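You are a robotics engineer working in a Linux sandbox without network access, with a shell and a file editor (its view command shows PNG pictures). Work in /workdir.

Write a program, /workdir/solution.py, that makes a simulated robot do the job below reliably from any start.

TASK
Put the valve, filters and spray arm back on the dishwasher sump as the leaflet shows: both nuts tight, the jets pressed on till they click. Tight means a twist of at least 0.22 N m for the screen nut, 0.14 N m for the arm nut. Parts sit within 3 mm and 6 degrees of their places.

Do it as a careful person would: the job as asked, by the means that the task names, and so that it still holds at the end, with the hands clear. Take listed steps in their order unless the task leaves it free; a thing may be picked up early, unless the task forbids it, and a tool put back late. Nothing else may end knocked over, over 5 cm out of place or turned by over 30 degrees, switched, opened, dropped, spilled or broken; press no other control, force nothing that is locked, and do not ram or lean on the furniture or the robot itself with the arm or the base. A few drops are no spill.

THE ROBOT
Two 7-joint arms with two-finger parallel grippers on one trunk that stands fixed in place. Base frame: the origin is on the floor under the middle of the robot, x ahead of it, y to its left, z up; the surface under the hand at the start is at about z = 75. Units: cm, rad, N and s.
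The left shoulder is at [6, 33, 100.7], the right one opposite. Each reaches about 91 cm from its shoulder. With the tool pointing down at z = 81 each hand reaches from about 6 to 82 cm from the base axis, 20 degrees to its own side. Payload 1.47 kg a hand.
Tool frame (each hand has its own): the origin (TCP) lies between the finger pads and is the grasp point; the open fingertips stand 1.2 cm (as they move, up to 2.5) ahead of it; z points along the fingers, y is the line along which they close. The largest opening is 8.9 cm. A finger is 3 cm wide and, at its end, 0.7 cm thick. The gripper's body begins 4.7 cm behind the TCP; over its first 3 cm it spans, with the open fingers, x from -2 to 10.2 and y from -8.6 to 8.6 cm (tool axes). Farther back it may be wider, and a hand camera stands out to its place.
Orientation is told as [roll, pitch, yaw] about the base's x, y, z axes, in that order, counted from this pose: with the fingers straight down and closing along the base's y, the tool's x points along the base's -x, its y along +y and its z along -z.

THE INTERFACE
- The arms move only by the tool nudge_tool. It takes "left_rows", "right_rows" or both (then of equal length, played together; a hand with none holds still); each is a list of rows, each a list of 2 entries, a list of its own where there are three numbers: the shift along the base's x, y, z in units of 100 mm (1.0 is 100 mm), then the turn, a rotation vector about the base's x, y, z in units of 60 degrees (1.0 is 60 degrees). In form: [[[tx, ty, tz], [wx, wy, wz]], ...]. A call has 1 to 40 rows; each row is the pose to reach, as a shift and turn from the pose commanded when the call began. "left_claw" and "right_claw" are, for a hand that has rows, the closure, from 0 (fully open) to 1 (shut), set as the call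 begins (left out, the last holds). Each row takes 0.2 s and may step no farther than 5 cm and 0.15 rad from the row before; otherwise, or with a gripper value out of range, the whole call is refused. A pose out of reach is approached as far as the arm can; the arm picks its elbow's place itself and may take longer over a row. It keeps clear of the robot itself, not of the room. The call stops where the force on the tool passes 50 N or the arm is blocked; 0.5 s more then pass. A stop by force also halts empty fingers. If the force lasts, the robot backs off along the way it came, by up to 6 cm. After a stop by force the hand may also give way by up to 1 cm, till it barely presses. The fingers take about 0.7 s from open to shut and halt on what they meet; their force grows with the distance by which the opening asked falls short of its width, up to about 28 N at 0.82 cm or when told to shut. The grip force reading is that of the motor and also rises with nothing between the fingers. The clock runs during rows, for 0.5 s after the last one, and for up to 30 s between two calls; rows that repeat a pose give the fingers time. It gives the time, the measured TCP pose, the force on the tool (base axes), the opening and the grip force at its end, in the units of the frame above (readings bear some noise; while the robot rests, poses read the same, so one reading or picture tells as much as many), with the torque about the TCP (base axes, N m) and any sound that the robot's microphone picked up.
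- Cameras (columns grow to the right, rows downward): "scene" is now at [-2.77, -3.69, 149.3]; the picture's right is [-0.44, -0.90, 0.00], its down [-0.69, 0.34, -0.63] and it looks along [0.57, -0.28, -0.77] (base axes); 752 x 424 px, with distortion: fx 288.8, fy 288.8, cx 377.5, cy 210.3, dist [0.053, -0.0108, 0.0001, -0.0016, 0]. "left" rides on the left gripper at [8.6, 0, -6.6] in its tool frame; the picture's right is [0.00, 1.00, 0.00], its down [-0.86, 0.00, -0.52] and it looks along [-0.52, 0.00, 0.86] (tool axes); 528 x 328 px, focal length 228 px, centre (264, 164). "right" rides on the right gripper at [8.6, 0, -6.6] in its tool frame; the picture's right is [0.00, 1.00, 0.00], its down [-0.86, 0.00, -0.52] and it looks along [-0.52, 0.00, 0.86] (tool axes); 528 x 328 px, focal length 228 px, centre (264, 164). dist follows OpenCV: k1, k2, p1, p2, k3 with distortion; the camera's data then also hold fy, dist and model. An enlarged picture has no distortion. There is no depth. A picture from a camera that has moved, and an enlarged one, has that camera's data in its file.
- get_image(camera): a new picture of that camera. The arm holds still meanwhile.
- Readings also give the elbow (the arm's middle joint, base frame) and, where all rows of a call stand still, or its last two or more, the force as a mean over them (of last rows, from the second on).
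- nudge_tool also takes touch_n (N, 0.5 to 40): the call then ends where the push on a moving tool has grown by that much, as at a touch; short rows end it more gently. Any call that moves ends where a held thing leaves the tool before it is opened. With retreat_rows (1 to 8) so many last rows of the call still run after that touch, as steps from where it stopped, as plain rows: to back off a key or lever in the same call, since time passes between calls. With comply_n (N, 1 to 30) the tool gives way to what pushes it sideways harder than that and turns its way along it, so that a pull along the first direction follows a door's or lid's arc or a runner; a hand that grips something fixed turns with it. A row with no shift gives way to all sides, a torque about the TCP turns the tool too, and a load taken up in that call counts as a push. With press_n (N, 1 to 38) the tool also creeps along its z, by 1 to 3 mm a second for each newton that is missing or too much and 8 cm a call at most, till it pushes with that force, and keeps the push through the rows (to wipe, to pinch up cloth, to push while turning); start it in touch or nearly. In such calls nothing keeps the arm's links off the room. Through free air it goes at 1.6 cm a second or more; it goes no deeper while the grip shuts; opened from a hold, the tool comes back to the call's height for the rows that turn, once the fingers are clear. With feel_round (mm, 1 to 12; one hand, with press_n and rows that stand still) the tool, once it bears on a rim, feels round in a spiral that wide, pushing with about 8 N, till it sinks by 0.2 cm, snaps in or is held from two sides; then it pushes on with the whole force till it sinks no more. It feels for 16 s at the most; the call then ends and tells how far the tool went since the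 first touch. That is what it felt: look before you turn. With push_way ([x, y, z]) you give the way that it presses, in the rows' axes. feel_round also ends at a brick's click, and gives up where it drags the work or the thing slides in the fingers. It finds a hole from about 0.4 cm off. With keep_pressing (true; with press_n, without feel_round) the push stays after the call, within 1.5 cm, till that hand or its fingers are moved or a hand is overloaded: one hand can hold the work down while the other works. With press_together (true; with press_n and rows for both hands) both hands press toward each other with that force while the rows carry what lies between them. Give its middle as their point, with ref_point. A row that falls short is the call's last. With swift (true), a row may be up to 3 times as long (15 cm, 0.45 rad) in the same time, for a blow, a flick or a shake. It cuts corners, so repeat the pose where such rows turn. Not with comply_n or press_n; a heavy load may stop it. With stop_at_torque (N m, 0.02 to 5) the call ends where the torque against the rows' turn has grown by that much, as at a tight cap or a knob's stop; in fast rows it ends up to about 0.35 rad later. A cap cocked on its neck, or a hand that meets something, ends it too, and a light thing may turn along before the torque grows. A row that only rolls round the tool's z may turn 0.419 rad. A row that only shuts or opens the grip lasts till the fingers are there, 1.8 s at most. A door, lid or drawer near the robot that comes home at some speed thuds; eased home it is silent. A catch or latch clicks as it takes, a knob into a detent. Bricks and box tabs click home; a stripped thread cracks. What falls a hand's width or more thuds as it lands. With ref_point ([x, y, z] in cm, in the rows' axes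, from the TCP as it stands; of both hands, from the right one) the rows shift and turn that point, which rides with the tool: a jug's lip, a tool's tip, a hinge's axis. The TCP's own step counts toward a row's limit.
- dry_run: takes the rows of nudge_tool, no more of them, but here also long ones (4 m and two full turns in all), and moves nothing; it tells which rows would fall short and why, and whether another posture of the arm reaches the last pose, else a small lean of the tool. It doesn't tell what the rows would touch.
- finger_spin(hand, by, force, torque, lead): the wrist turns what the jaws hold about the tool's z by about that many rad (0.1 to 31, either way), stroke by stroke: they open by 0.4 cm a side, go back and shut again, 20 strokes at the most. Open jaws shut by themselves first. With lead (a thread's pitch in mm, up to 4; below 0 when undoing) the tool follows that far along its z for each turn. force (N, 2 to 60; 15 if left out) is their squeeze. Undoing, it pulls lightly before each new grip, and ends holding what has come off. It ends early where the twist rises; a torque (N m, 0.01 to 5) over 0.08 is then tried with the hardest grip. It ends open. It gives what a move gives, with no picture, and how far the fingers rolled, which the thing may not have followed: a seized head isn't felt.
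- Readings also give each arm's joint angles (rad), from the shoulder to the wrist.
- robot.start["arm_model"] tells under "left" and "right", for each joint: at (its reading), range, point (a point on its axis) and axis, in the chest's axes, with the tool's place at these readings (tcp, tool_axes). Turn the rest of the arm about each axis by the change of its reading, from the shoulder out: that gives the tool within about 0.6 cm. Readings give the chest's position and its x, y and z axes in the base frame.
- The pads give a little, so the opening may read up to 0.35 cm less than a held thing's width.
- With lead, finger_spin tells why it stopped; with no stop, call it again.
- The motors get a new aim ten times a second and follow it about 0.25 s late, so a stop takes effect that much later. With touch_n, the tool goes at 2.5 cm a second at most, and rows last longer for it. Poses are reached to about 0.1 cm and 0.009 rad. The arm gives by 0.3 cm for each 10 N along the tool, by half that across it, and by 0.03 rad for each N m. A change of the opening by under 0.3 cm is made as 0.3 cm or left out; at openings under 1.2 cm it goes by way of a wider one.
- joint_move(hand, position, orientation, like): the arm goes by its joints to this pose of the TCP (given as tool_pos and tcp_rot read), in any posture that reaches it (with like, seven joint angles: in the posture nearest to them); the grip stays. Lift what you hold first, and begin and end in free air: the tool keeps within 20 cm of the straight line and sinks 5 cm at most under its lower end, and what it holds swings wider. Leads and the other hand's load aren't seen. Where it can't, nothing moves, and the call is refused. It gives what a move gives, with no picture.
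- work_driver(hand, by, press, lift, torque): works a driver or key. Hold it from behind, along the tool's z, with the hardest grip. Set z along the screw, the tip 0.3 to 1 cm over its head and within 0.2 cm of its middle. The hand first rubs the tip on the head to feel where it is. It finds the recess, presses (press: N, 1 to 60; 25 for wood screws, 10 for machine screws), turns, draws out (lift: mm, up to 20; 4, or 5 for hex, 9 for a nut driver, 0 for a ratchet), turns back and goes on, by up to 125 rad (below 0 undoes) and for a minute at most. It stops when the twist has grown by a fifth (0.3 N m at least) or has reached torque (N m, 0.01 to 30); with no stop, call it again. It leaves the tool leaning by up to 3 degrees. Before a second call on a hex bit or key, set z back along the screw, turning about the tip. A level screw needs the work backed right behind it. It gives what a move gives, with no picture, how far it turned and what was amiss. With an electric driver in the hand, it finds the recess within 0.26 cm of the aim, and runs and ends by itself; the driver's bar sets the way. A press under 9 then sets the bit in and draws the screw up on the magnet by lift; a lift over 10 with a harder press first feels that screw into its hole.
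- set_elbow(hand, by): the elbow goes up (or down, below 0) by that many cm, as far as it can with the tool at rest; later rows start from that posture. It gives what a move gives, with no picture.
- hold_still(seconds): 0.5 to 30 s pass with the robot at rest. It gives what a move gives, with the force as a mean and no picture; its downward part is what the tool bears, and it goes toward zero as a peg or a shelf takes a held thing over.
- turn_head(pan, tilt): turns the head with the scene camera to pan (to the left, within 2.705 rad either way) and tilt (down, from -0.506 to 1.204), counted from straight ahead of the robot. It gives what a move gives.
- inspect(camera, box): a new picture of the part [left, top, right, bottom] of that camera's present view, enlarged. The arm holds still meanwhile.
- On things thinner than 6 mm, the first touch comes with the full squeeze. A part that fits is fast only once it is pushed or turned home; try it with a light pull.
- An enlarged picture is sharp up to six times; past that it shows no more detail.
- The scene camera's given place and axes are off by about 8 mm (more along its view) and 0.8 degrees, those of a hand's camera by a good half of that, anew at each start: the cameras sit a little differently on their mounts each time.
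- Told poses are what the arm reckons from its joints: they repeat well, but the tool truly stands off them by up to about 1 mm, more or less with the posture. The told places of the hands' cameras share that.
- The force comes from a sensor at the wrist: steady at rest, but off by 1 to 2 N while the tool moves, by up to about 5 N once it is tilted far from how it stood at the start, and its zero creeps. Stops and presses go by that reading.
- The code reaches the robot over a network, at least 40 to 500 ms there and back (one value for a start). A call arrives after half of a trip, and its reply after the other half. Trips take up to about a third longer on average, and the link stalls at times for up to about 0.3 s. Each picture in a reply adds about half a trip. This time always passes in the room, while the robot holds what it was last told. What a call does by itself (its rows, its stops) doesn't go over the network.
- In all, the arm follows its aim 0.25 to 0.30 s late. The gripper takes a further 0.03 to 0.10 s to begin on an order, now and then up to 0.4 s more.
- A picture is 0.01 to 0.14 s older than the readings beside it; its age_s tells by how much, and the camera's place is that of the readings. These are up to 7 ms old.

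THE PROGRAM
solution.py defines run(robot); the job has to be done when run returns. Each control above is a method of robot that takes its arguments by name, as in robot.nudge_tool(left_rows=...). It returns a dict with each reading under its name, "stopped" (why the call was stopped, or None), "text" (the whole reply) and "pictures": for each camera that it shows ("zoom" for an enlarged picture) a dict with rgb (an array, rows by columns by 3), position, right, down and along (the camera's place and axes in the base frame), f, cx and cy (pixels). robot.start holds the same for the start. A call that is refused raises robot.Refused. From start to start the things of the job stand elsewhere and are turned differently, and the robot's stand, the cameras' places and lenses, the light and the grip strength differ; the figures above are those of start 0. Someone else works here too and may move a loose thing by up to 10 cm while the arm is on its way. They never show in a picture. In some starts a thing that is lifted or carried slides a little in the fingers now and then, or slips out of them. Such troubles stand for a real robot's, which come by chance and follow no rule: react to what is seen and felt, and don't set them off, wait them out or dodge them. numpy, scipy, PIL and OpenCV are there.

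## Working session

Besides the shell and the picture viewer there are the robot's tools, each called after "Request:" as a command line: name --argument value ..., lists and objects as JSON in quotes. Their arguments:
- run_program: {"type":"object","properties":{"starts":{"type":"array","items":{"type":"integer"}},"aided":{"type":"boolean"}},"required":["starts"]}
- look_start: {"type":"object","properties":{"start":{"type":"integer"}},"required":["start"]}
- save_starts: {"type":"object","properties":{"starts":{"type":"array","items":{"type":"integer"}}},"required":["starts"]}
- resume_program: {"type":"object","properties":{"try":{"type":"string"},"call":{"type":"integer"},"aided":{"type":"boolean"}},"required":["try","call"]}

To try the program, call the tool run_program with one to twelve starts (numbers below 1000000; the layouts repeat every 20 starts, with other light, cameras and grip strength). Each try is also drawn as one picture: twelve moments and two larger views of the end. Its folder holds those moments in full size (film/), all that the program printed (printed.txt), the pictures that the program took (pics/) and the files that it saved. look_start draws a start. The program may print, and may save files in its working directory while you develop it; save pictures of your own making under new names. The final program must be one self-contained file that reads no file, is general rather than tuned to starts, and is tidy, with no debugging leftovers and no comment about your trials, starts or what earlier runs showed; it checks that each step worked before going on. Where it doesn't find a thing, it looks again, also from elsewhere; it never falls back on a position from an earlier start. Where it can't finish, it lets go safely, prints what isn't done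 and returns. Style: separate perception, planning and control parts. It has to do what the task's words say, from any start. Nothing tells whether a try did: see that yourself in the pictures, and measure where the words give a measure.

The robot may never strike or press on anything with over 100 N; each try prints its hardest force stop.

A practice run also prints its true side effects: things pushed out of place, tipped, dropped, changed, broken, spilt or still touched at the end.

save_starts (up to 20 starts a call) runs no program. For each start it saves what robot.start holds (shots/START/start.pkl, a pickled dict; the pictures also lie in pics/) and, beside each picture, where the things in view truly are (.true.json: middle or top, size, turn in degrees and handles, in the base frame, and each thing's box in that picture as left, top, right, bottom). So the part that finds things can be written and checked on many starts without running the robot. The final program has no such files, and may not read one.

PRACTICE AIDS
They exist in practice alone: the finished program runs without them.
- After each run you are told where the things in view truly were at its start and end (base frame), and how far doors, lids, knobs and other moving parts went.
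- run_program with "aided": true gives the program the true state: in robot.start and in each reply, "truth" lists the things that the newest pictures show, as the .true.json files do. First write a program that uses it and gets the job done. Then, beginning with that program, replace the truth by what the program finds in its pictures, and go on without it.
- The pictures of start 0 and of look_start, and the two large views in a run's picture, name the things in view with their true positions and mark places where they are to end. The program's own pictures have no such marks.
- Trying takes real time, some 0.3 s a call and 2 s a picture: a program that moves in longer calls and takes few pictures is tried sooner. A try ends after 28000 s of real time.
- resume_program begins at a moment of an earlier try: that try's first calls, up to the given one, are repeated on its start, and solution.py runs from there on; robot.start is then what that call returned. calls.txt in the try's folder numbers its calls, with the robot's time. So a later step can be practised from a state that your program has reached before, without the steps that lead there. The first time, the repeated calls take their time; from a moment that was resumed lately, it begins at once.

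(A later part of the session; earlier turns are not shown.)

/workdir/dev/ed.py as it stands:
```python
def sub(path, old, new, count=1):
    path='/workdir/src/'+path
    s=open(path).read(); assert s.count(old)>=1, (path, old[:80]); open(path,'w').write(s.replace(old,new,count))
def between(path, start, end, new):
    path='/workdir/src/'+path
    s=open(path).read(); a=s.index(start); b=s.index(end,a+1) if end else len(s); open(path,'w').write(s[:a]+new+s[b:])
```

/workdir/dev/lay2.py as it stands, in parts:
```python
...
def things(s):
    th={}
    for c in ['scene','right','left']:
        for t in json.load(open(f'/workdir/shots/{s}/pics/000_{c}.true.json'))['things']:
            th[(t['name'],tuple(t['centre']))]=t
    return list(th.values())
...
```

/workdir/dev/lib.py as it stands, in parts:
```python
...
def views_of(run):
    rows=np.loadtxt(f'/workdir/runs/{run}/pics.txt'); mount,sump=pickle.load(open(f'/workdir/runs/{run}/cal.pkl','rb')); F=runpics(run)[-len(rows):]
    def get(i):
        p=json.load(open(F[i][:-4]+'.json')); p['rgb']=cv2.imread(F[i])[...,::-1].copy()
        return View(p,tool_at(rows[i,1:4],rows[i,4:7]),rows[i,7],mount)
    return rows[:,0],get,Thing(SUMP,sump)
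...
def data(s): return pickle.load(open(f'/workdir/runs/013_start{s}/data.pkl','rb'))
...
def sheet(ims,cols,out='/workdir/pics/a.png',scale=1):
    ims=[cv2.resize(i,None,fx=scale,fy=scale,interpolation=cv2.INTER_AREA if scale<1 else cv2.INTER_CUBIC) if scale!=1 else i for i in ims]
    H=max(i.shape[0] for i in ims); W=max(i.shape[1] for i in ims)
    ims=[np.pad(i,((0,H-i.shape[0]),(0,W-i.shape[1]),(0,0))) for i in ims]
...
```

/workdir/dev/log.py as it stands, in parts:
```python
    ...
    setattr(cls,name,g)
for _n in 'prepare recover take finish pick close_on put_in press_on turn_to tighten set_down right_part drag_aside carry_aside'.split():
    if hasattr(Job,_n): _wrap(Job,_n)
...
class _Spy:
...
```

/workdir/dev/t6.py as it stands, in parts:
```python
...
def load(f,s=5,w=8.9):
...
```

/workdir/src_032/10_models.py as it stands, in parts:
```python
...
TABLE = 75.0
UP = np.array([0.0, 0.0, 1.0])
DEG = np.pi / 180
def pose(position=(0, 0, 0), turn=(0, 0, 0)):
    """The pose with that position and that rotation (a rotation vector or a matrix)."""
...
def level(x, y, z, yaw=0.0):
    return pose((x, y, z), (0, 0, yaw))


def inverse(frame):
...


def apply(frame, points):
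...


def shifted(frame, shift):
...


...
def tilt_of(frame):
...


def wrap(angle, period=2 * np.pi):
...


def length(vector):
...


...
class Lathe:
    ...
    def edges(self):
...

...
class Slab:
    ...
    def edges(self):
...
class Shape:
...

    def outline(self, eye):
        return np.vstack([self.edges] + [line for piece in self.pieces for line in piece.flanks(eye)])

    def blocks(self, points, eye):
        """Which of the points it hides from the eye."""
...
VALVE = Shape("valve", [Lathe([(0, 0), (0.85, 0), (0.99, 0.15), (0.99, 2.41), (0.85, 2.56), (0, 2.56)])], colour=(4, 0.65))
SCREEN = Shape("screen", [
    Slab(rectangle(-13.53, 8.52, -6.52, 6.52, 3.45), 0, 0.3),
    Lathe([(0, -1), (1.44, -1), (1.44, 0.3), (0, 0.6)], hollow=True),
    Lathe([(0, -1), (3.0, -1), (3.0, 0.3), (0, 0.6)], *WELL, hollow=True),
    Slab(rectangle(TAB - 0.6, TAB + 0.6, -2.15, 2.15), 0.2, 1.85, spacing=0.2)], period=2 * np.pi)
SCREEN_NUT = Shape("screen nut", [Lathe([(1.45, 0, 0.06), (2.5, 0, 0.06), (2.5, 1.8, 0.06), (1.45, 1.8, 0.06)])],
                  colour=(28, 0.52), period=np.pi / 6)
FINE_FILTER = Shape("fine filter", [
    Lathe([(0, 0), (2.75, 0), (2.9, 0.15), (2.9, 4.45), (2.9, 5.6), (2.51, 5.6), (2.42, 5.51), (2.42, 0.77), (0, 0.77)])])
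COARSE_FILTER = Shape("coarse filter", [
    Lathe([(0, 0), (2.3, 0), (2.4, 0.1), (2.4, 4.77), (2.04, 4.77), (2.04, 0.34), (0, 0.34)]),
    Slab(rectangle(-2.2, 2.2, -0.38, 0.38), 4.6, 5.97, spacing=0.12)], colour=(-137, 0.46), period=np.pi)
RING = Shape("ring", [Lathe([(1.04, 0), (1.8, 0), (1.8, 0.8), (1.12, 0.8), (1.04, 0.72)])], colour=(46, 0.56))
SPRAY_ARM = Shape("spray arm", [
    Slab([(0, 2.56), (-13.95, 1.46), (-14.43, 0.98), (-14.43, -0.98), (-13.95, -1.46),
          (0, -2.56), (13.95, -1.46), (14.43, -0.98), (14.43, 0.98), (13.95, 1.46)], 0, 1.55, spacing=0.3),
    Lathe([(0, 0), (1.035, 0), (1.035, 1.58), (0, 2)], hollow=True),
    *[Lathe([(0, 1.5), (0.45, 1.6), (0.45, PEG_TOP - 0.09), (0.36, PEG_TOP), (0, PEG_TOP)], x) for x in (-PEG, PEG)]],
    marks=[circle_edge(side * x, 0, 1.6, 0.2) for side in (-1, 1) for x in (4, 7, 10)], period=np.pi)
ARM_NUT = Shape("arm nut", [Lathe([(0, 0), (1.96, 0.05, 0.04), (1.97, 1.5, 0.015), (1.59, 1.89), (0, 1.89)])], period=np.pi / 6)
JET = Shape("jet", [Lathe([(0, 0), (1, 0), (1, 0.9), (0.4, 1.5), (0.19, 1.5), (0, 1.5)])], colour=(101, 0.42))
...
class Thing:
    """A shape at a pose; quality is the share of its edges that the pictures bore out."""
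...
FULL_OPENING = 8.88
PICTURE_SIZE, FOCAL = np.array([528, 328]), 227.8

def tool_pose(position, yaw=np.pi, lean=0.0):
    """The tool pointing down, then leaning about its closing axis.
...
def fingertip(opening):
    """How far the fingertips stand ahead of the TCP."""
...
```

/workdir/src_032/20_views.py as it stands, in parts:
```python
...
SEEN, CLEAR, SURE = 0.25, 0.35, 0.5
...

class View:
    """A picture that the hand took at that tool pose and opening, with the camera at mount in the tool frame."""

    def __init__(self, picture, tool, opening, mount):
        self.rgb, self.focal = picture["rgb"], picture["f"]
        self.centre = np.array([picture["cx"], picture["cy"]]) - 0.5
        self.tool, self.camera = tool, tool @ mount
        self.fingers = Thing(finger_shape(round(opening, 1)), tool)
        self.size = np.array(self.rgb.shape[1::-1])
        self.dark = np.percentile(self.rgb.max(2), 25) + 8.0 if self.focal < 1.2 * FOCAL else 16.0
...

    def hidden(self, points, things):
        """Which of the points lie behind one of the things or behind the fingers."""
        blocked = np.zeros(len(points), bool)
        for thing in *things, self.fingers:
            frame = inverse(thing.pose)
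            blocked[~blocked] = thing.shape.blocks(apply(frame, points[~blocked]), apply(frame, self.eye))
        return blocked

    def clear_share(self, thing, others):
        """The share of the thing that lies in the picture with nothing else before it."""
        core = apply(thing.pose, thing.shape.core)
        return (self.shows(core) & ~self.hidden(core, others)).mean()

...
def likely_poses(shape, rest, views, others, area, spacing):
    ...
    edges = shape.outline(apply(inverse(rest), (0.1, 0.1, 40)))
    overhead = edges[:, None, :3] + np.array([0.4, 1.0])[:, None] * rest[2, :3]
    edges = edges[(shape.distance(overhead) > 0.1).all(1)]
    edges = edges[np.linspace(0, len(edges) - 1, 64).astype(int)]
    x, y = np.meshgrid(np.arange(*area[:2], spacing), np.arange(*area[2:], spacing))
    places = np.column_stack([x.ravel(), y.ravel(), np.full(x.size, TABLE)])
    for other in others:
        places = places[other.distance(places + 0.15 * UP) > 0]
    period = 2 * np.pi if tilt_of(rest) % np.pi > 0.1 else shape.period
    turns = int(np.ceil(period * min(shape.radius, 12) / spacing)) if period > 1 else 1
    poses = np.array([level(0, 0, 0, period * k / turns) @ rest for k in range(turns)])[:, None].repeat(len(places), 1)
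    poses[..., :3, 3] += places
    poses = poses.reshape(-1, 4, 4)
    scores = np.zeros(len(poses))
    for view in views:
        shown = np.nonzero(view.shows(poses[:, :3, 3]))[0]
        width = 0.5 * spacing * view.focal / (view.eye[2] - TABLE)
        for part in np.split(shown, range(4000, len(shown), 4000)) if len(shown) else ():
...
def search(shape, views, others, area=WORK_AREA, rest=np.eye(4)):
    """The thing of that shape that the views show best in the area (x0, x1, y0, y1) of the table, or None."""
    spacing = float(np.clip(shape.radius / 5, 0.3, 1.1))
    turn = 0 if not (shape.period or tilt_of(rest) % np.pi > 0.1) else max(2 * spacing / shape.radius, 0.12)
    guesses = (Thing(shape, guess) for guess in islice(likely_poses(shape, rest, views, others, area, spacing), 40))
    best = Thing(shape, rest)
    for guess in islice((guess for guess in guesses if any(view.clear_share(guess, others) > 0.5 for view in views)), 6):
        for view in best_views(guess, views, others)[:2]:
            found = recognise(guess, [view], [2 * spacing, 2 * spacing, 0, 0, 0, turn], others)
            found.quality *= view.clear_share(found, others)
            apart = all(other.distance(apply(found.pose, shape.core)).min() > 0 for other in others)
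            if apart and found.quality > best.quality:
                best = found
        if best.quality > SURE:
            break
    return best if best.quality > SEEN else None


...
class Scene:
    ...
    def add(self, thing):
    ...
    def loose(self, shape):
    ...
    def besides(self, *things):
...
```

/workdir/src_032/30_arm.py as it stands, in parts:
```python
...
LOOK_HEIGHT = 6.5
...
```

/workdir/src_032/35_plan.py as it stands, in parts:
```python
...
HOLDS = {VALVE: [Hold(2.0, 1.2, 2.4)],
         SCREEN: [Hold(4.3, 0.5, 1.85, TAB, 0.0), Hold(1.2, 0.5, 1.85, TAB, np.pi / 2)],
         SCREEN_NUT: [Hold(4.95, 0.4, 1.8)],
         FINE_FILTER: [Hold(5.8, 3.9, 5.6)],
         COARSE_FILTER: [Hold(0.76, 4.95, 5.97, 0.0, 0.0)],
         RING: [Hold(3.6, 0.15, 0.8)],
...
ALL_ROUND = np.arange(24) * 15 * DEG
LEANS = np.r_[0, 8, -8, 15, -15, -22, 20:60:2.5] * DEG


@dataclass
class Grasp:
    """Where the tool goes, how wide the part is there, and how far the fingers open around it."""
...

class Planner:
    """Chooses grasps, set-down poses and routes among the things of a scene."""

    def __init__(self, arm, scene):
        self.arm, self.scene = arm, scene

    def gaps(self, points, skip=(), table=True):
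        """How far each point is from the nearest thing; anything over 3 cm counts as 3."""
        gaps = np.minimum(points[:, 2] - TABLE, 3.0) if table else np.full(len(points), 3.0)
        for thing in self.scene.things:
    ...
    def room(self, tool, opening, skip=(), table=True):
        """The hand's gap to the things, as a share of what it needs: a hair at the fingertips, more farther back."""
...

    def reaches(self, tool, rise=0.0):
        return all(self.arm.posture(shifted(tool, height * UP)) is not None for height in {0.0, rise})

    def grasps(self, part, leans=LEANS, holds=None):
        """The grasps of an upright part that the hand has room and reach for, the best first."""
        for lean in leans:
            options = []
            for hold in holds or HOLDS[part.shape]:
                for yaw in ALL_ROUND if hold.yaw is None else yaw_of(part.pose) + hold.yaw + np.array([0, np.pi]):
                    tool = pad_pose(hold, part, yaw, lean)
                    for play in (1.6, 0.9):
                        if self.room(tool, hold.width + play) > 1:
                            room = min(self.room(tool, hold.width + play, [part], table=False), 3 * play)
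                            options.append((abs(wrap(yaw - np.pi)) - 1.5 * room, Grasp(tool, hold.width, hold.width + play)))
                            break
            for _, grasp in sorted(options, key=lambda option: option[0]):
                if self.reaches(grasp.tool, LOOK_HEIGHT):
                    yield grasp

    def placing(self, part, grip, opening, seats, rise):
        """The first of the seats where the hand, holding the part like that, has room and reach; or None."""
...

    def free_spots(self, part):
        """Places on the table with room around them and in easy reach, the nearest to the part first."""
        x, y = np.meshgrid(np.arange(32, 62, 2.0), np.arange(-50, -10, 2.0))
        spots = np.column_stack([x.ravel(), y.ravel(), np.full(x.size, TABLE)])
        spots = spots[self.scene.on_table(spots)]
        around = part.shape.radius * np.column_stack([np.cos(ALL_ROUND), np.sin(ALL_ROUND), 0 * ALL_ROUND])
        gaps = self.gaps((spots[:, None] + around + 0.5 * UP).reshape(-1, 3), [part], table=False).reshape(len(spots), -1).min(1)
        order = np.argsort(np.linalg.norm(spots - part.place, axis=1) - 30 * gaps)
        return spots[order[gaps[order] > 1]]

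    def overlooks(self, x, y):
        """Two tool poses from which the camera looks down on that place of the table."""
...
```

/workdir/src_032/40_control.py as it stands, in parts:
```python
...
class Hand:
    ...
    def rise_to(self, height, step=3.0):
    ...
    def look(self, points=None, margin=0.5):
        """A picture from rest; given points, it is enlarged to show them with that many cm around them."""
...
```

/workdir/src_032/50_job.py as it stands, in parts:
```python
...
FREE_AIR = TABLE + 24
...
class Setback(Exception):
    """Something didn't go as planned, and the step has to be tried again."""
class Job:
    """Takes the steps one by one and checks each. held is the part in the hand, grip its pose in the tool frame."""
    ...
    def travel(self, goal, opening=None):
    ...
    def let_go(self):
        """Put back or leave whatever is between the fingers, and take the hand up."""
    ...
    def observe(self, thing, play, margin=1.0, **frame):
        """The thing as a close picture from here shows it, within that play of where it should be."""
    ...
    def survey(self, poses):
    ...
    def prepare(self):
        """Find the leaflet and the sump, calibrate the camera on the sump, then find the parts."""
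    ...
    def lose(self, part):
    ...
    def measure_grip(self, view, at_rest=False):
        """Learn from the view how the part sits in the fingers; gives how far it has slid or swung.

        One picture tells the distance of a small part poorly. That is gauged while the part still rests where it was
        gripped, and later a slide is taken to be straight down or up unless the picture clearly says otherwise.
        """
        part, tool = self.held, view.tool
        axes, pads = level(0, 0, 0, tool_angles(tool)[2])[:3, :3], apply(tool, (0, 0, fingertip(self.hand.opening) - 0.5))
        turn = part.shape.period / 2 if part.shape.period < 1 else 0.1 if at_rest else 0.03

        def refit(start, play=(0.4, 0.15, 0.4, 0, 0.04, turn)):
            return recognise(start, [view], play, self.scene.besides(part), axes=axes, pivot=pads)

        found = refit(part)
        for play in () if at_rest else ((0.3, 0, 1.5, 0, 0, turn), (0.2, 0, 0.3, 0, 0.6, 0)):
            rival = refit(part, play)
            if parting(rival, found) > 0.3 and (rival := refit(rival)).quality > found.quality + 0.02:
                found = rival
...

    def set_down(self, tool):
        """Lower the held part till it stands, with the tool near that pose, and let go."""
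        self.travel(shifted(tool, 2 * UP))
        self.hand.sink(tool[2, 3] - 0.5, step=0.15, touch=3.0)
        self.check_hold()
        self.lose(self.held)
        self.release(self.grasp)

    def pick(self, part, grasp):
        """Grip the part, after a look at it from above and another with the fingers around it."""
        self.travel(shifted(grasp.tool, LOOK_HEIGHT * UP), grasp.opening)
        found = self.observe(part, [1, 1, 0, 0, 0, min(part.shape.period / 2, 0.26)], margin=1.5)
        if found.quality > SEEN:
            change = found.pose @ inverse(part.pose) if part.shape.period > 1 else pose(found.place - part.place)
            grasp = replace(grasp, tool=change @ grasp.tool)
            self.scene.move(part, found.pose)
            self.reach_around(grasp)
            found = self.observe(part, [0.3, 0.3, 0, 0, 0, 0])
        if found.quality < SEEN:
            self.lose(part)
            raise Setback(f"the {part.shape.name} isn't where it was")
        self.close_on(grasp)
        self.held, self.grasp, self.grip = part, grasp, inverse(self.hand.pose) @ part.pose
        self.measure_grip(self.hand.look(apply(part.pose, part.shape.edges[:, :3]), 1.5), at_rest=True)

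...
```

View /workdir/runs/033_start3/film.png

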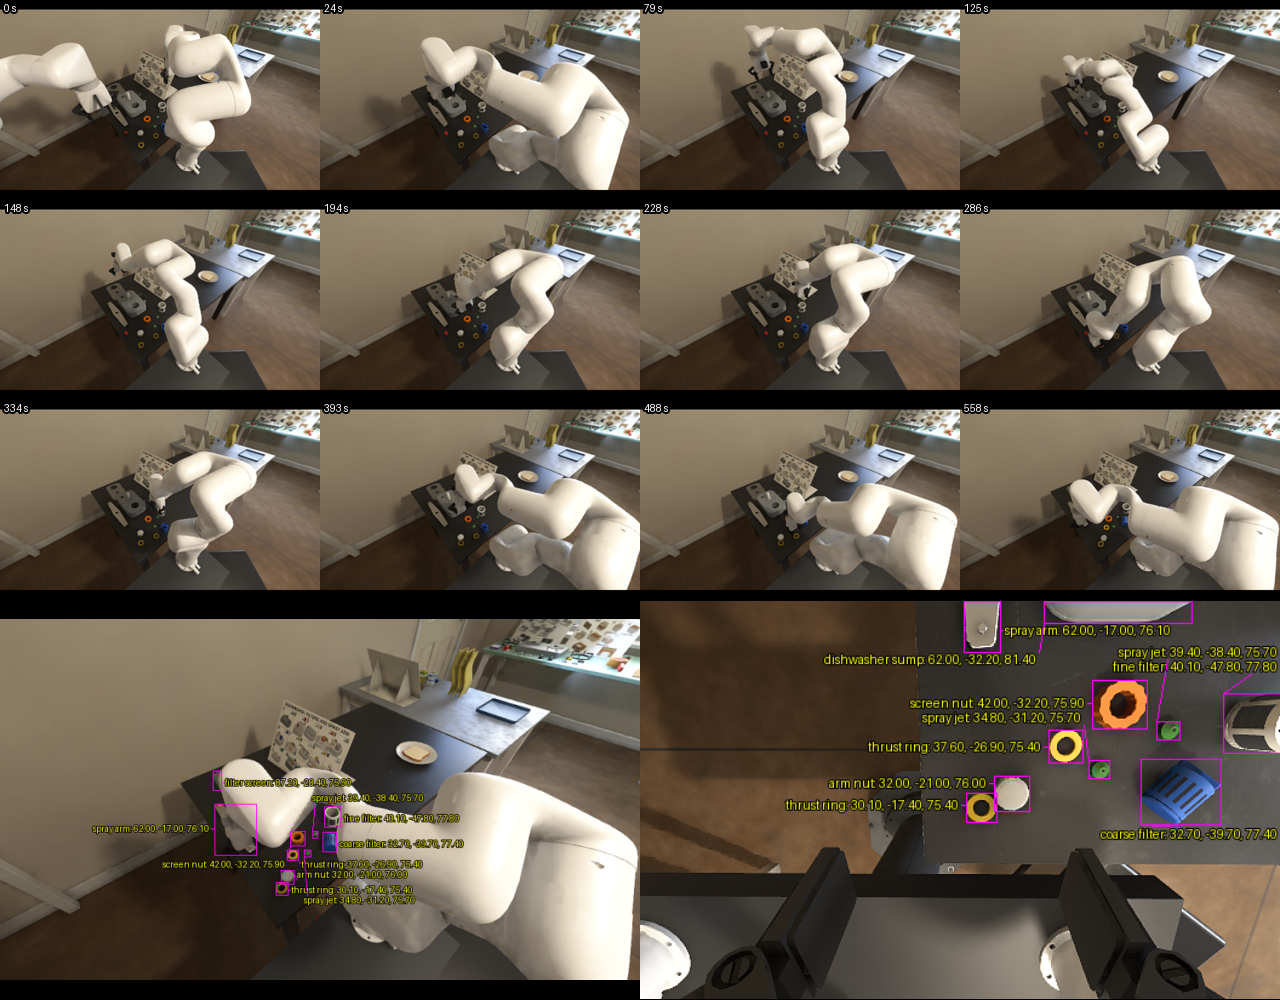

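```bash
cd /workdir && grep -n "jet" runs/033_start3/log.txt | cut -c1-200 | head -20; ls runs/033_start3/ov | wc -l
```

```text
15:[92]   search jet 0.45 [ 39.35 -38.29  75.  ] tilt 0
16:[92]   search jet 0.44 [ 34.33 -31.73  75.  ] tilt 0
75:[329] pick jet
76:[336]   fit022 pick jet q 0.36 d [-0.02 -0.05  0.  ] at [ 39.34 -38.34  75.  ] yaw 0.0 tilt 0.0
77:[339] pick jet
78:[344]   fit023 pick jet q 0.85 d [ 0.06 -0.1   0.  ] at [ 34.39 -31.82  75.  ] yaw 0.0 tilt 0.0
79:[352]   fit024 pick jet q 0.83 d [-0.01 -0.01  0.  ] at [ 34.38 -31.83  75.  ] yaw 0.0 tilt 0.0
81:[355]   fit025 grip jet q 0.72 d [ 0.05 -0.03  0.07] at [ 34.45 -31.86  75.07] yaw -0.0 tilt 0.3
82:[355]         truth spray jet [ 34.4 -31.8  81.9] 62.0 0
83:[356]         truth spray jet [ 35.  -31.4  75.7] 65.0 0
84:[368]   search jet 0.47 [ 35.02 -31.37  75.  ] tilt 0
120:[499] pick jet
121:[503]   fit040 pick jet q 0.85 d [ 0.02 -0.07  0.  ] at [ 35.04 -31.44  75.  ] yaw 0.0 tilt 0.0
122:[510]   fit041 pick jet q 0.86 d [-0.01  0.01  0.  ] at [ 35.03 -31.43  75.  ] yaw 0.0 tilt 0.0
124:[514]   fit042 grip jet q 0.69 d [ 0.   -0.04  0.02] at [ 35.04 -31.49  75.02] yaw 0.0 tilt 0.2
125:[514]         truth spray jet [ 35.  -31.4  80.7] 66.0 0
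126:[515]         truth spray jet [ 34.8 -31.2  75.7] 64.0 0
127:[528]   search jet 0.52 [ 39.42 -38.38  75.  ] tilt 0
45
```

```bash
cd /workdir && sed -n 60,80p runs/033_start3/log.txt | cut -c1-200; python3 -c "
import cv2,numpy as np
ims=[cv2.imread(f'runs/033_start3/ov/{i:03d}.jpg') for i in (22,23)]
cv2.imwrite('pics/a.png',np.hstack(ims))"
```

```text
[290]      close_on -> None [ 29.31 -17.24  77.59] [  0.  -0. 180.] F [0.1 0.  0.2] w 3.48
[291]   fit018 grip ring q 0.74 d [-0.01  0.02  0.01] at [ 29.37 -17.26  75.01] yaw 0.0 tilt 0.1
[291]         truth thrust ring [ 29.4 -17.2  84. ] -74.0 0
[292]         truth thrust ring [ 30.7 -17.9  75.4] -81.0 0
[294]      run [ 30.76 -16.5   96.21] F [0.2 0.1 0.3] w 4.12 ['heard: thud']
[305]   search ring 0.81 [ 27.98 -28.25  75.  ] tilt 0
[305] pick valve
[310]   fit019 pick valve q 0.78 d [-0.04  0.03  0.  ] at [ 42.34 -13.94  75.  ] yaw 0.0 tilt 0.0
[318]   fit020 pick valve q 0.84 d [ 0.01 -0.03  0.  ] at [ 42.36 -13.98  75.  ] yaw 0.0 tilt 0.0
[320]      close_on -> None [ 42.34 -13.91  78.67] [  0.  -0. 180.] F [0.7 0.1 0.6] w 1.97
[321]   fit021 grip valve q 0.66 d [ 0.    0.01 -0.02] at [ 42.35 -13.93  74.98] yaw 0.0 tilt 0.5
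[321]         truth check valve [ 42.3 -13.9  82.8] 36.0 0
[323]         truth check valve [ 38.5 -27.    1.8] -59.0 153
[324]      run [ 45.02 -15.36  95.15] F [0.7 0.5 0.6] w 2.52 ['heard: thud, thud']
[324]         truth check valve [ 35.9 -35.2   1. ] -16.0 90
[329] pick jet
[336]   fit022 pick jet q 0.36 d [-0.02 -0.05  0.  ] at [ 39.34 -38.34  75.  ] yaw 0.0 tilt 0.0
[339] pick jet
[344]   fit023 pick jet q 0.85 d [ 0.06 -0.1   0.  ] at [ 34.39 -31.82  75.  ] yaw 0.0 tilt 0.0
[352]   fit024 pick jet q 0.83 d [-0.01 -0.01  0.  ] at [ 34.38 -31.83  75.  ] yaw 0.0 tilt 0.0
[354]      close_on -> None [ 34.4  -31.83  77.79] [   0.    0. -180.] F [0.4 0.3 0.6] w 2.0
```

View /workdir/pics/a.png

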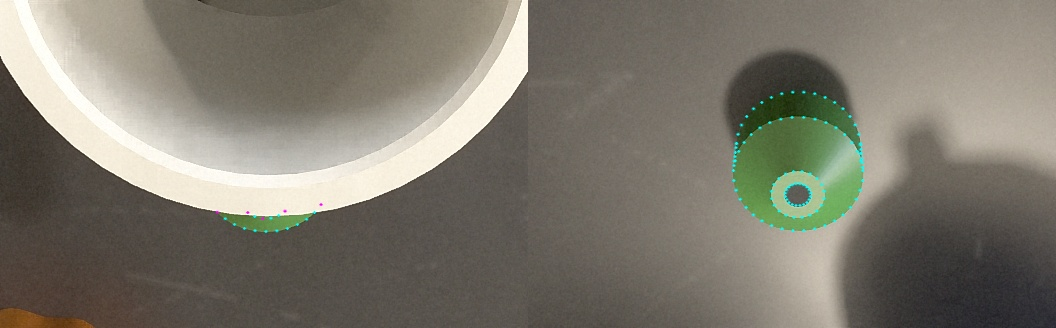

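```bash
cd /workdir && cat > dev/t9.py <<'EOF'
exec(open('/workdir/dev/lib.py').read())
ts,get,sump=views_of('033_start3')
ims=[]
for t in (310,318,321):
    i=abs(ts-t).argmin(); ims.append(get(i).rgb)
ims.append(get(len(ts)-2).rgb)
sheet(ims,2)
print(ts.round(0))
EOF
python3 dev/t9.py; grep -n "coarse" runs/033_start3/log.txt | cut -c1-150
```

```text
[ 13.  19.  24.  28.  33.  67.  75.  80.  86.  92. 126. 133. 137. 148. 151. 163. 169. 172. 184. 187. 195. 202. 206. 216. 219. 225. 232. 236. 246. 250. 257. 263. 266.
 280. 287. 291. 301. 305. 310. 318. 321. 336. 344. 352. 355. 365. 368. 374. 382. 385. 395. 399. 405. 411. 415. 429. 436. 440. 450. 453. 459. 466. 469. 479. 483. 489.
 495. 503. 510. 514. 524. 528. 533. 540. 544. 554. 557.]
9:[92]   search coarse filter 0.44 [ 28.18 -35.73  75.  ] tilt 0
27:[151] pick coarse filter
28:[163]   fit004 pick coarse filter q 0.70 d [-0.05 -0.09  0.  ] at [ 28.12 -35.82  75.  ] yaw -154.4 tilt 0.0
29:[169]   fit005 pick coarse filter q 0.67 d [-0.02 -0.03  0.  ] at [ 28.1  -35.86  75.  ] yaw -154.4 tilt 0.0
31:[172]   fit006 grip coarse filter q 0.66 d [-0.04  0.01 -0.01] at [ 28.08 -35.82  74.99] yaw -154.3 tilt 0.2
32:[172]         truth coarse filter [ 28.2 -35.8  86.8] 26.0 0
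34:[187]   search coarse filter 0.51 [ 28.08 -35.74  75.  ] tilt 0
93:[399] pick coarse filter
94:[405]   fit029 pick coarse filter q 0.76 d [ 0.03 -0.01  0.  ] at [ 28.11 -35.76  75.  ] yaw 25.7 tilt 0.0
95:[411]   fit030 pick coarse filter q 0.68 d [-0.01 -0.01  0.  ] at [ 28.1  -35.76  75.  ] yaw 25.7 tilt 0.0
97:[415]   fit031 grip coarse filter q 0.67 d [-0.04 -0.   -0.01] at [ 28.07 -35.76  74.99] yaw 26.2 tilt 0.2
98:[415]         truth coarse filter [ 28.2 -35.8  86.2] 26.0 0
99:[416]         truth coarse filter [ 32.7 -39.7  77.4] 49.0 90
```

View /workdir/pics/a.png

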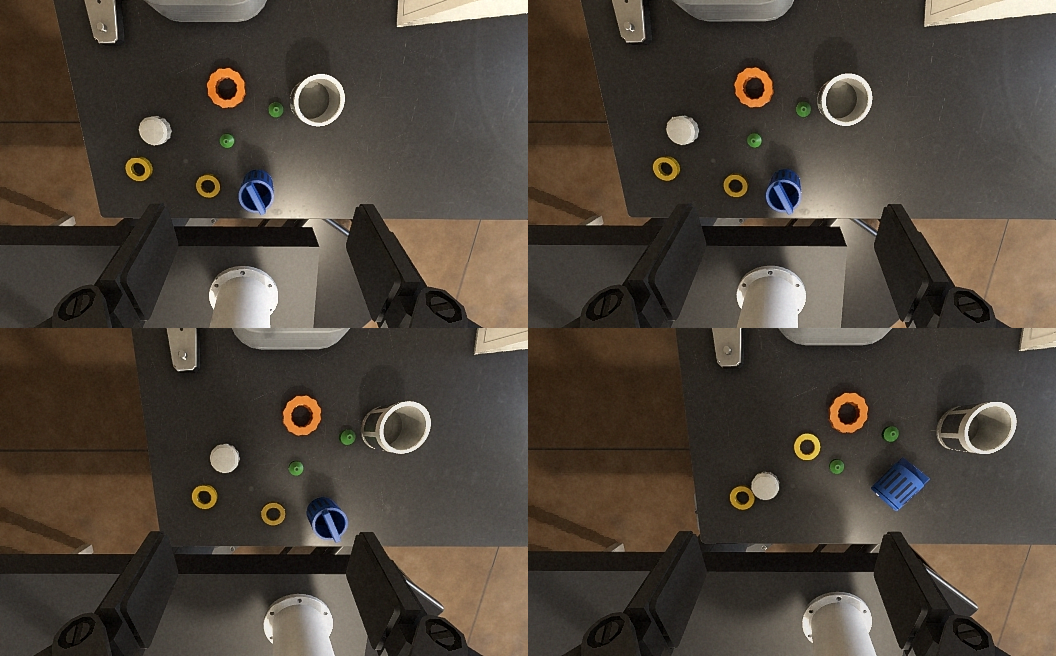

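```bash
cd /workdir && python3 -c "
import cv2,numpy as np
ims=[cv2.imread(f'runs/033_start3/ov/{i:03d}.jpg') for i in (19,20)]
cv2.imwrite('pics/a.png',np.hstack(ims))"; ls pics | head -80 | tr '\n' ' '
```

```text
a.png b.png g.png leaf_rect.png m_right0.png m_right1.png m_scene0.png m_scene1.png 
```

View /workdir/pics/a.png

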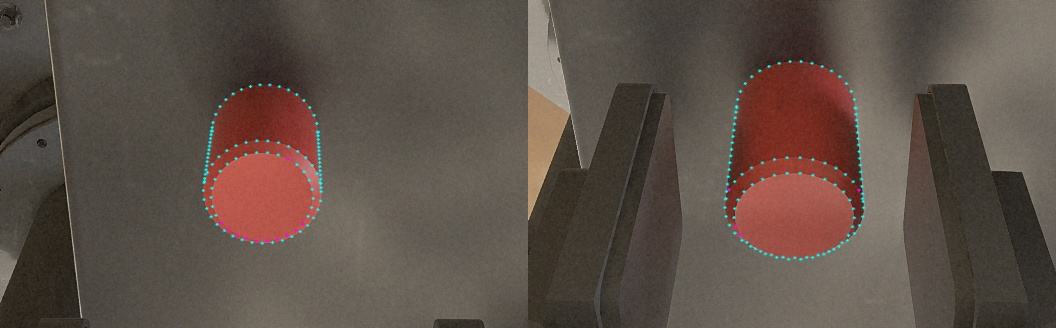

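```bash
cd /workdir && python3 - <<'EOF'
exec(open('/workdir/dev/ed.py').read())
# models
sub('10_models.py', '''    def outline(self, eye):
''', '''    def resting(self, turn):
        """Its pose when it rests on the plane z = 0 in that rotation, with its middle over the origin."""
        frame = pose(turn=turn)
        return shifted(frame, -np.r_[apply(frame, self.height / 2 * UP)[:2], apply(frame, self.edges[:, :3])[:, 2].min()])

    def outline(self, eye):
''')
sub('10_models.py', '''PICTURE_SIZE, FOCAL =''', '''LENS = (8.6, 0.0, -6.6)
PICTURE_SIZE, FOCAL =''')
# planning
sub('35_plan.py', '''LEANS = np.r_[0, 8, -8, 15, -15, -22, 20:60:2.5] * DEG
''', '''LEANS = np.r_[0, 8, -8, 15, -15, -22, 20:60:2.5] * DEG
RIGHTING_LEANS = np.array([pair[::way] for pair in ((-22, 60), (-12, 60), (-22, 48), (0, 60), (-8, 48), (0, 48)) for way in (1, -1)]) * DEG
''')
sub('35_plan.py', '''class Planner:
''', '''def pad_spot(width, leans, heights):
    """Where on the pads to hold a point of a part so that they clear the ground at both leans, the point being that high.

    Gives the spot in the tool frame, or None if there is none.
    """
    x, depth = np.meshgrid(np.linspace(-1.4, 1.4, 29), np.linspace(0.2, 1.2, 11))
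    clearances = [height - depth * np.cos(lean) - 1.6 * abs(np.sin(lean)) - x * np.sin(lean) for lean, height in zip(leans, heights)]
    margin = np.min([depth, 1.6 - abs(x), *clearances], axis=0)
    best = margin.argmax()
    return np.array([x.flat[best], 0, fingertip(width) - depth.flat[best]]) if margin.max() > 0.15 else None


class Planner:
''')
sub('35_plan.py', '''    def reaches(self, tool, rise=0.0):''', '''    def blindness(self, part, tool):
        """How much of the part other things hide from the camera on its way down to that tool pose: from 0 to 1."""
        core, others = apply(part.pose, part.shape.core), self.scene.besides(part)
        return max(hidden(core, apply(tool, LENS) + rise * UP, others).mean() for rise in (0, LOOK_HEIGHT))

    def reaches(self, tool, rise=0.0):''')
sub('35_plan.py', '''                            options.append((abs(wrap(yaw - np.pi)) - 1.5 * room, Grasp(tool, hold.width, hold.width + play)))
''', '''                            cost = abs(wrap(yaw - np.pi)) - 1.5 * room + 20 * max(0, self.blindness(part, tool) - 0.3)
                            options.append((cost, Grasp(tool, hold.width, hold.width + play)))
''')
sub('35_plan.py', '''    def free_spots(self, part):''', '''    def righting(self, part):
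        """For a fallen part: a grasp across its axis, and a pose to set it down in, turned toward upright; or None."""
        width, point = 2 * part.shape.radius, 0.65 * HOLDS[part.shape][0].top * UP
        toward_top, spots = np.arctan2(part.pose[1, 2], part.pose[0, 2]), self.free_spots(part)[:10]
        for first, last in RIGHTING_LEANS:
            for yaw in HANDY_YAWS if tilt_of(part.pose) > 3 else [toward_top + np.pi * (last > first)]:
                tool = tool_pose((0, 0, 0), yaw, first)
                lying, landed = (part.shape.resting((tool_pose((0, 0, 0), 0, lean) @ inverse(tool) @ part.pose)[:3, :3])
                                 for lean in (first, last))
                on_pads = pad_spot(width, (first, last), (apply(lying, point)[2], apply(landed, point)[2]))
                if on_pads is None:
                    break
                grasp = Grasp(shifted(tool, apply(part.pose, point) - apply(tool, on_pads)), width, width + 1.2)
                if self.room(grasp.tool, grasp.opening) > 1 and self.reaches(grasp.tool, LOOK_HEIGHT):
                    seats = (level(*spot, turn) @ landed for turn in HANDY_YAWS[:5] for spot in spots)
                    seat = self.placing(part, inverse(grasp.tool) @ part.pose, grasp.opening, seats, LOOK_HEIGHT)
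                    if seat is not None:
                        return grasp, seat
        return None

    def free_spots(self, part):''')
sub('35_plan.py', '''LEANS = np.r_[0, 8''', '''HANDY_YAWS = np.array([180, 135, 225, 90, 270, 45, 315, 0]) * DEG
LEANS = np.r_[0, 8''')
# views
between('20_views.py', '''    def hidden(self, points, things):''', '''    def clear_share''', '''    def hidden(self, points, things):
        return hidden(points, self.eye, [*things, self.fingers])

''')
sub('20_views.py', '''class View:
''', '''def hidden(points, eye, things):
    """Which of the points lie behind one of the things."""
    blocked = np.zeros(len(points), bool)
    for thing in things:
        frame = inverse(thing.pose)
        blocked[~blocked] = thing.shape.blocks(apply(frame, points[~blocked]), apply(frame, eye))
    return blocked


class View:
''')
# job
sub('50_job.py', '''    def set_down(self, tool):''', '''    def stand_up(self, part):
        """Turn a fallen part toward upright and set it down again."""
        if not (plan := self.planner.righting(part)):
            self.lose(part)
            raise Setback(f"the hand has no room to stand the {part.shape.name} up")
        grasp, seat = plan
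        self.pick(part, grasp)
        self.set_down(seat @ inverse(self.grip))

    def set_down(self, tool):''')
sub('50_job.py', '''        found = self.observe(part, [1, 1, 0, 0, 0, min(part.shape.period / 2, 0.26)], margin=1.5)
        if found.quality > SEEN:
            change = found.pose @ inverse(part.pose) if part.shape.period > 1 else pose(found.place - part.place)
''', '''        period = part.shape.period_at(part.pose)
        found = self.observe(part, [1, 1, 0, 0, 0, min(period / 2, 0.26)], margin=1.5)
        if found.quality > SEEN:
            change = found.pose @ inverse(part.pose) if period > 1 else pose(found.place - part.place)
''')
sub('10_models.py', '''    def resting(self, turn):''', '''    def period_at(self, frame):
        """The turn about the vertical after which it looks the same, when it lies as in that pose."""
        return self.period if abs(frame[2, 2]) > 0.95 else 2 * np.pi

    def resting(self, turn):''')
sub('50_job.py', '''        turn = part.shape.period / 2 if part.shape.period < 1 else 0.1 if at_rest else 0.03
''', '''        period = part.shape.period_at(part.pose)
        turn = period / 2 if period < 1 else 0.1 if at_rest else 0.03
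''')
sub('20_views.py', '''    period = 2 * np.pi if tilt_of(rest) % np.pi > 0.1 else shape.period
''', '''    period = shape.period_at(rest)
''')
sub('20_views.py', '''    turn = 0 if not (shape.period or tilt_of(rest) % np.pi > 0.1) else max(2 * spacing / shape.radius, 0.12)
''', '''    turn = max(2 * spacing / shape.radius, 0.12) if shape.period_at(rest) else 0
''')
EOF
sed -i 's/set_down right_part/set_down stand_up/' dev/log.py
cat > dev/x15.py <<'EOF'

# experiment: tip parts over with the righting move, and take pictures of them
NAMES={VALVE:'check valve',SCREEN:'filter screen',FINE_FILTER:'fine filter',COARSE_FILTER:'coarse filter',RING:'thrust ring',SPRAY_ARM:'spray arm',SCREEN_NUT:'screen nut',ARM_NUT:'arm nut',JET:'spray jet'}
def flipped(part): return part.pose@pose((0,0,part.shape.height if part.shape not in (JET,) else part.shape.height),(np.pi,0,0))
def run(robot):
    spy=_Spy(robot); job=Job(spy); hand=job.hand; P=job.planner
    job.prepare(); out=open('drops.txt','w'); data=[]
    for shape in (JET,ARM_NUT,VALVE,COARSE_FILTER,FINE_FILTER,SCREEN_NUT):
        part=job.scene.loose(shape)
        try:
            width=2*shape.radius; point=(0.65*HOLDS[shape][0].top if shape is not COARSE_FILTER else 3.5)*UP; plan=None
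            for first,last in RIGHTING_LEANS[::2]:
                for yaw in HANDY_YAWS:
                    tool=tool_pose((0,0,0),yaw,first)
                    lying,landed=(shape.resting((tool_pose((0,0,0),0,lean)@inverse(tool)@part.pose)[:3,:3]) for lean in (first,last))
                    on=pad_spot(width,(first,last),(apply(lying,point)[2],apply(landed,point)[2]+.5))
                    if on is None: break
                    g=Grasp(shifted(tool,apply(part.pose,point)-apply(tool,on)),width,width+1.2)
                    if P.room(g.tool,g.opening)>1 and P.reaches(g.tool,LOOK_HEIGHT):
                        seat=P.placing(part,inverse(g.tool)@part.pose,g.opening,(level(*(s+.5*UP),t)@landed for t in HANDY_YAWS[:5] for s in P.free_spots(part)[:10]),LOOK_HEIGHT)
                        if seat is not None: plan=g,seat; break
                if plan: break
            if not plan: print(shape.name,'no plan',file=out,flush=True); continue
            job.pick(part,g); job.set_down(seat@inverse(job.grip))
            hand.rise_to(FREE_AIR)
            x,y=apply(seat,shape.height/2*UP)[:2]
            views=job.survey(P.overlooks(x,y))
            T=[t for t in robot.get_image(camera='right')['truth'] if t['name']==NAMES[shape]]
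            t=min(T,key=lambda t:length(np.array(t['centre'][:2])-(x,y))) if T else None
            print(shape.name,first/DEG,last/DEG,(x,y),t,file=out,flush=True)
            if t is None: continue
            c=np.array(t['centre']); job.travel(tool_pose((c[0],c[1],TABLE+12),np.pi,0)); z=hand.look(c,shape.radius+2.5)
            data.append((shape.name,t,[(dict(rgb=v.rgb,f=v.focal,cx=v.centre[0]+.5,cy=v.centre[1]+.5),v.tool) for v in views+[z]],hand.mount,[(o.shape.name,o.pose) for o in job.scene.things]))
            pickle.dump(data,open('data.pkl','wb'))
            job.scene.add(Thing(shape,shifted(shape.resting(seat[:3,:3]),(c[0],c[1],TABLE))))
        except Setback as e:
            print(shape.name,'setback',e,file=out,flush=True); job.let_go()
EOF
dev/mk.sh dev/x15.py
```

```text
ok
```

Request:
run_program --starts '[3]' --aided true

```text
start 3: the program ran to its end; ended at 424 s after 190 calls; force stops 0; side effects: none; picture: runs/034_start3/film.png
truly, at the start (base frame, cm): check valve middle [42.4, -13.9, 76.3], turned 37.0 degrees; filter screen middle [87.6, -28.5, 75.9], turned -5.0 degrees; fine filter middle [43.2, -46.1, 77.8], turned -159.0 degrees; coarse filter middle [28.2, -35.8, 78.0], turned 25.0 degrees; thrust ring middle [28.2, -28.1, 75.4], turned -36.0 degrees; spray arm middle [62.0, -17.0, 76.1], turned 180.0 degrees; thrust ring middle [29.4, -17.3, 75.4], turned -74.0 degrees; screen nut middle [42.6, -31.2, 75.9], turned -33.0 degrees; arm nut middle [36.5, -21.3, 76.0], turned -49.0 degrees; spray jet middle [39.4, -38.4, 75.7], turned 112.0 degrees; spray jet middle [34.4, -31.8, 75.7], turned 62.0 degrees; dishwasher leaflet middle [71.4, -61.1, 88.3], turned -175.0 degrees; dishwasher sump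 middle [62.0, -32.2, 81.4], turned -180.0 degrees
truly, at the end (base frame, cm): check valve middle [43.8, -22.0, 76.0], turned 89.0 degrees; filter screen middle [87.6, -28.5, 75.9], turned -5.0 degrees; fine filter middle [46.6, -43.6, 77.9], turned -90.0 degrees; coarse filter middle [57.5, -46.1, 77.4], turned 90.0 degrees; thrust ring middle [28.2, -28.1, 75.4], turned -36.0 degrees; spray arm middle [62.0, -17.0, 76.1], turned 180.0 degrees; thrust ring middle [29.4, -17.3, 75.4], turned -74.0 degrees; screen nut middle [43.2, -29.5, 77.5], turned 44.0 degrees; arm nut middle [37.5, -20.4, 76.0], turned -178.0 degrees; spray jet middle [44.8, -38.0, 75.7], turned 109.0 degrees; spray jet middle [34.4, -31.8, 75.7], turned 62.0 degrees; dishwasher sump middle [62.0, -32.2, 81.4], turned -180.0 degrees; dishwasher leaflet middle [71.4, -61.1, 88.3], turned -175.0 degrees
```

```bash
cd /workdir && cut -c1-330 runs/034_start3/drops.txt; sed -n '18,200p' runs/034_start3/log.txt | grep -v "fit0" | cut -c1-170 | head -50; cat > dev/t9.py <<'EOF'
exec(open('/workdir/dev/lib.py').read())
D=pickle.load(open('/workdir/runs/034_start3/data.pkl','rb'))
sheet([d[2][-1][0]['rgb'] for d in D],3,scale=.8)
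EOF
python3 dev/t9.py
```

```text
jet 0.0 48.0 (np.float64(44.0), np.float64(-38.0)) {'name': 'spray jet', 'centre': [44.8, -38.0, 75.7], 'size': [2.0, 2.0, 1.5], 'yaw': 109.0, 'tilt': 0, 'foot_top_z': [75.0, 76.5]}
arm nut -22.0 59.99999999999999 (np.float64(40.0), np.float64(-20.0)) {'name': 'arm nut', 'centre': [37.5, -20.4, 76.0], 'size': [4.0, 4.0, 2.0], 'yaw': -178.0, 'tilt': 180, 'foot_top_z': [75.0, 77.0]}
valve -22.0 48.0 (np.float64(44.0), np.float64(-22.0)) {'name': 'check valve', 'centre': [43.8, -22.0, 76.0], 'size': [2.0, 2.0, 2.6], 'yaw': 89.0, 'tilt': 90, 'foot_top_z': [74.6, 77.4]}
coarse filter -22.0 48.0 (np.float64(58.0), np.float64(-46.0)) {'name': 'coarse filter', 'centre': [57.5, -46.1, 77.4], 'size': [4.8, 4.8, 6.0], 'yaw': 90.0, 'tilt': 90, 'foot_top_z': [74.4, 80.3]}
fine filter -22.0 48.0 (np.float64(48.0), np.float64(-44.0)) {'name': 'fine filter', 'centre': [46.6, -43.6, 77.9], 'size': [5.8, 5.8, 5.6], 'yaw': -90.0, 'tilt': 90, 'foot_top_z': [74.0, 81.8]}
screen nut -22.0 48.0 (np.float64(44.0), np.float64(-30.0)) {'name': 'screen nut', 'centre': [43.2, -29.5, 77.5], 'size': [5.0, 5.0, 1.8], 'yaw': 44.0, 'tilt': 90, 'foot_top_z': [74.7, 80.3]}
[91] pick jet
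[136]      close_on -> None [ 40.7  -38.32  77.84] [ -0.   0. 180.] F [ 0.1 -0.2  0.3] w 2.0
[137] set_down
[137]         truth spray jet [ 44.  -38.   78.7] 104.0 48
[140]         truth spray jet [ 44.  -38.   76.2] 104.0 48
[145]      through [ 43.3  -38.03  78.62] F [0.7 0.1 0.7] w 2.0 ['stopped in row 17 (right hand): TOUCH']
[145]         truth spray jet [ 44.8 -38.   75.7] 109.0 0
[161] pick arm nut
[175]      close_on -> None [ 36.7  -21.45  78.14] [  0. -22. 135.] F [0.  0.2 0.2] w 3.97
[176] set_down
[176]         truth arm nut [ 39.9 -20.   79.4] -25.0 82
[184]         truth arm nut [ 39.9 -20.   77.1] -25.0 82
[188]      through [ 37.82 -19.99  77.66] F [0.6 0.1 0.7] w 3.97 ['stopped in row 18 (right hand): TOUCH']
[188]      sink -> 0.28 [ 37.82 -19.99  77.66] [   2.   60. -178.] F [0.6 0.1 0.7] w 3.97
[188]         truth arm nut [ 37.5 -20.4  76. ] -178.0 180
[205] pick valve
[228]      close_on -> None [ 43.2  -13.91  78.48] [   0.  -22. -180.] F [0.  0.2 0.4] w 1.97
[229] set_down
[229]         truth check valve [ 44.  -22.   78.7] 65.0 70
[233]         truth check valve [ 44.  -22.   76.3] 65.0 70
[237]         truth check valve [ 43.8 -22.   76. ] 89.0 90
[254] pick coarse filter
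[277]      close_on -> None [ 28.95 -35.81  79.46] [   0.  -22. -177.] F [-0.3 -0.2  3.6] w 4.67
[278] set_down
[278]         truth coarse filter [ 57.9 -46.   80.7] 46.0 70
[284]         truth coarse filter [ 58.  -46.   78.3] 46.0 70
[289]         truth coarse filter [ 57.5 -46.1  77.4] 90.0 90
[305] pick fine filter
[339]      close_on -> None [ 43.24 -46.83  79.41] [ -0. -22.  90.] F [0.9 0.1 0.6] w 5.71
[340] set_down
[340]         truth fine filter [ 47.9 -44.1  81.1] -83.0 70
[348]         truth fine filter [ 47.9 -44.   78.6] -83.0 70
[352]         truth fine filter [ 46.6 -43.6  77.9] -90.0 90
[369] pick screen nut
[378]      through [ 44.54 -37.49  85.92] F [0.2 0.2 0.8] w 6.21 []
[378]      through [ 44.45 -37.5   86.83] F [0.8 0.5 0.2] w 6.21 []
[382]      swing -> True [ 42.77 -30.97  98.94] [ -0. -22.  45.] F [ 0.5 -0.1  0.5] w 6.21
[395]      close_on -> None [ 42.76 -31.    78.2 ] [ -0. -22.  45.] F [0.3 0.  0.4] w 4.87
[396] set_down
[396]         truth screen nut [ 44.  -29.9  80.1] 49.0 70
[403]         truth screen nut [ 44.  -30.   77.6] 48.0 70
[407]         truth screen nut [ 43.2 -29.5  77.5] 44.0 90
```

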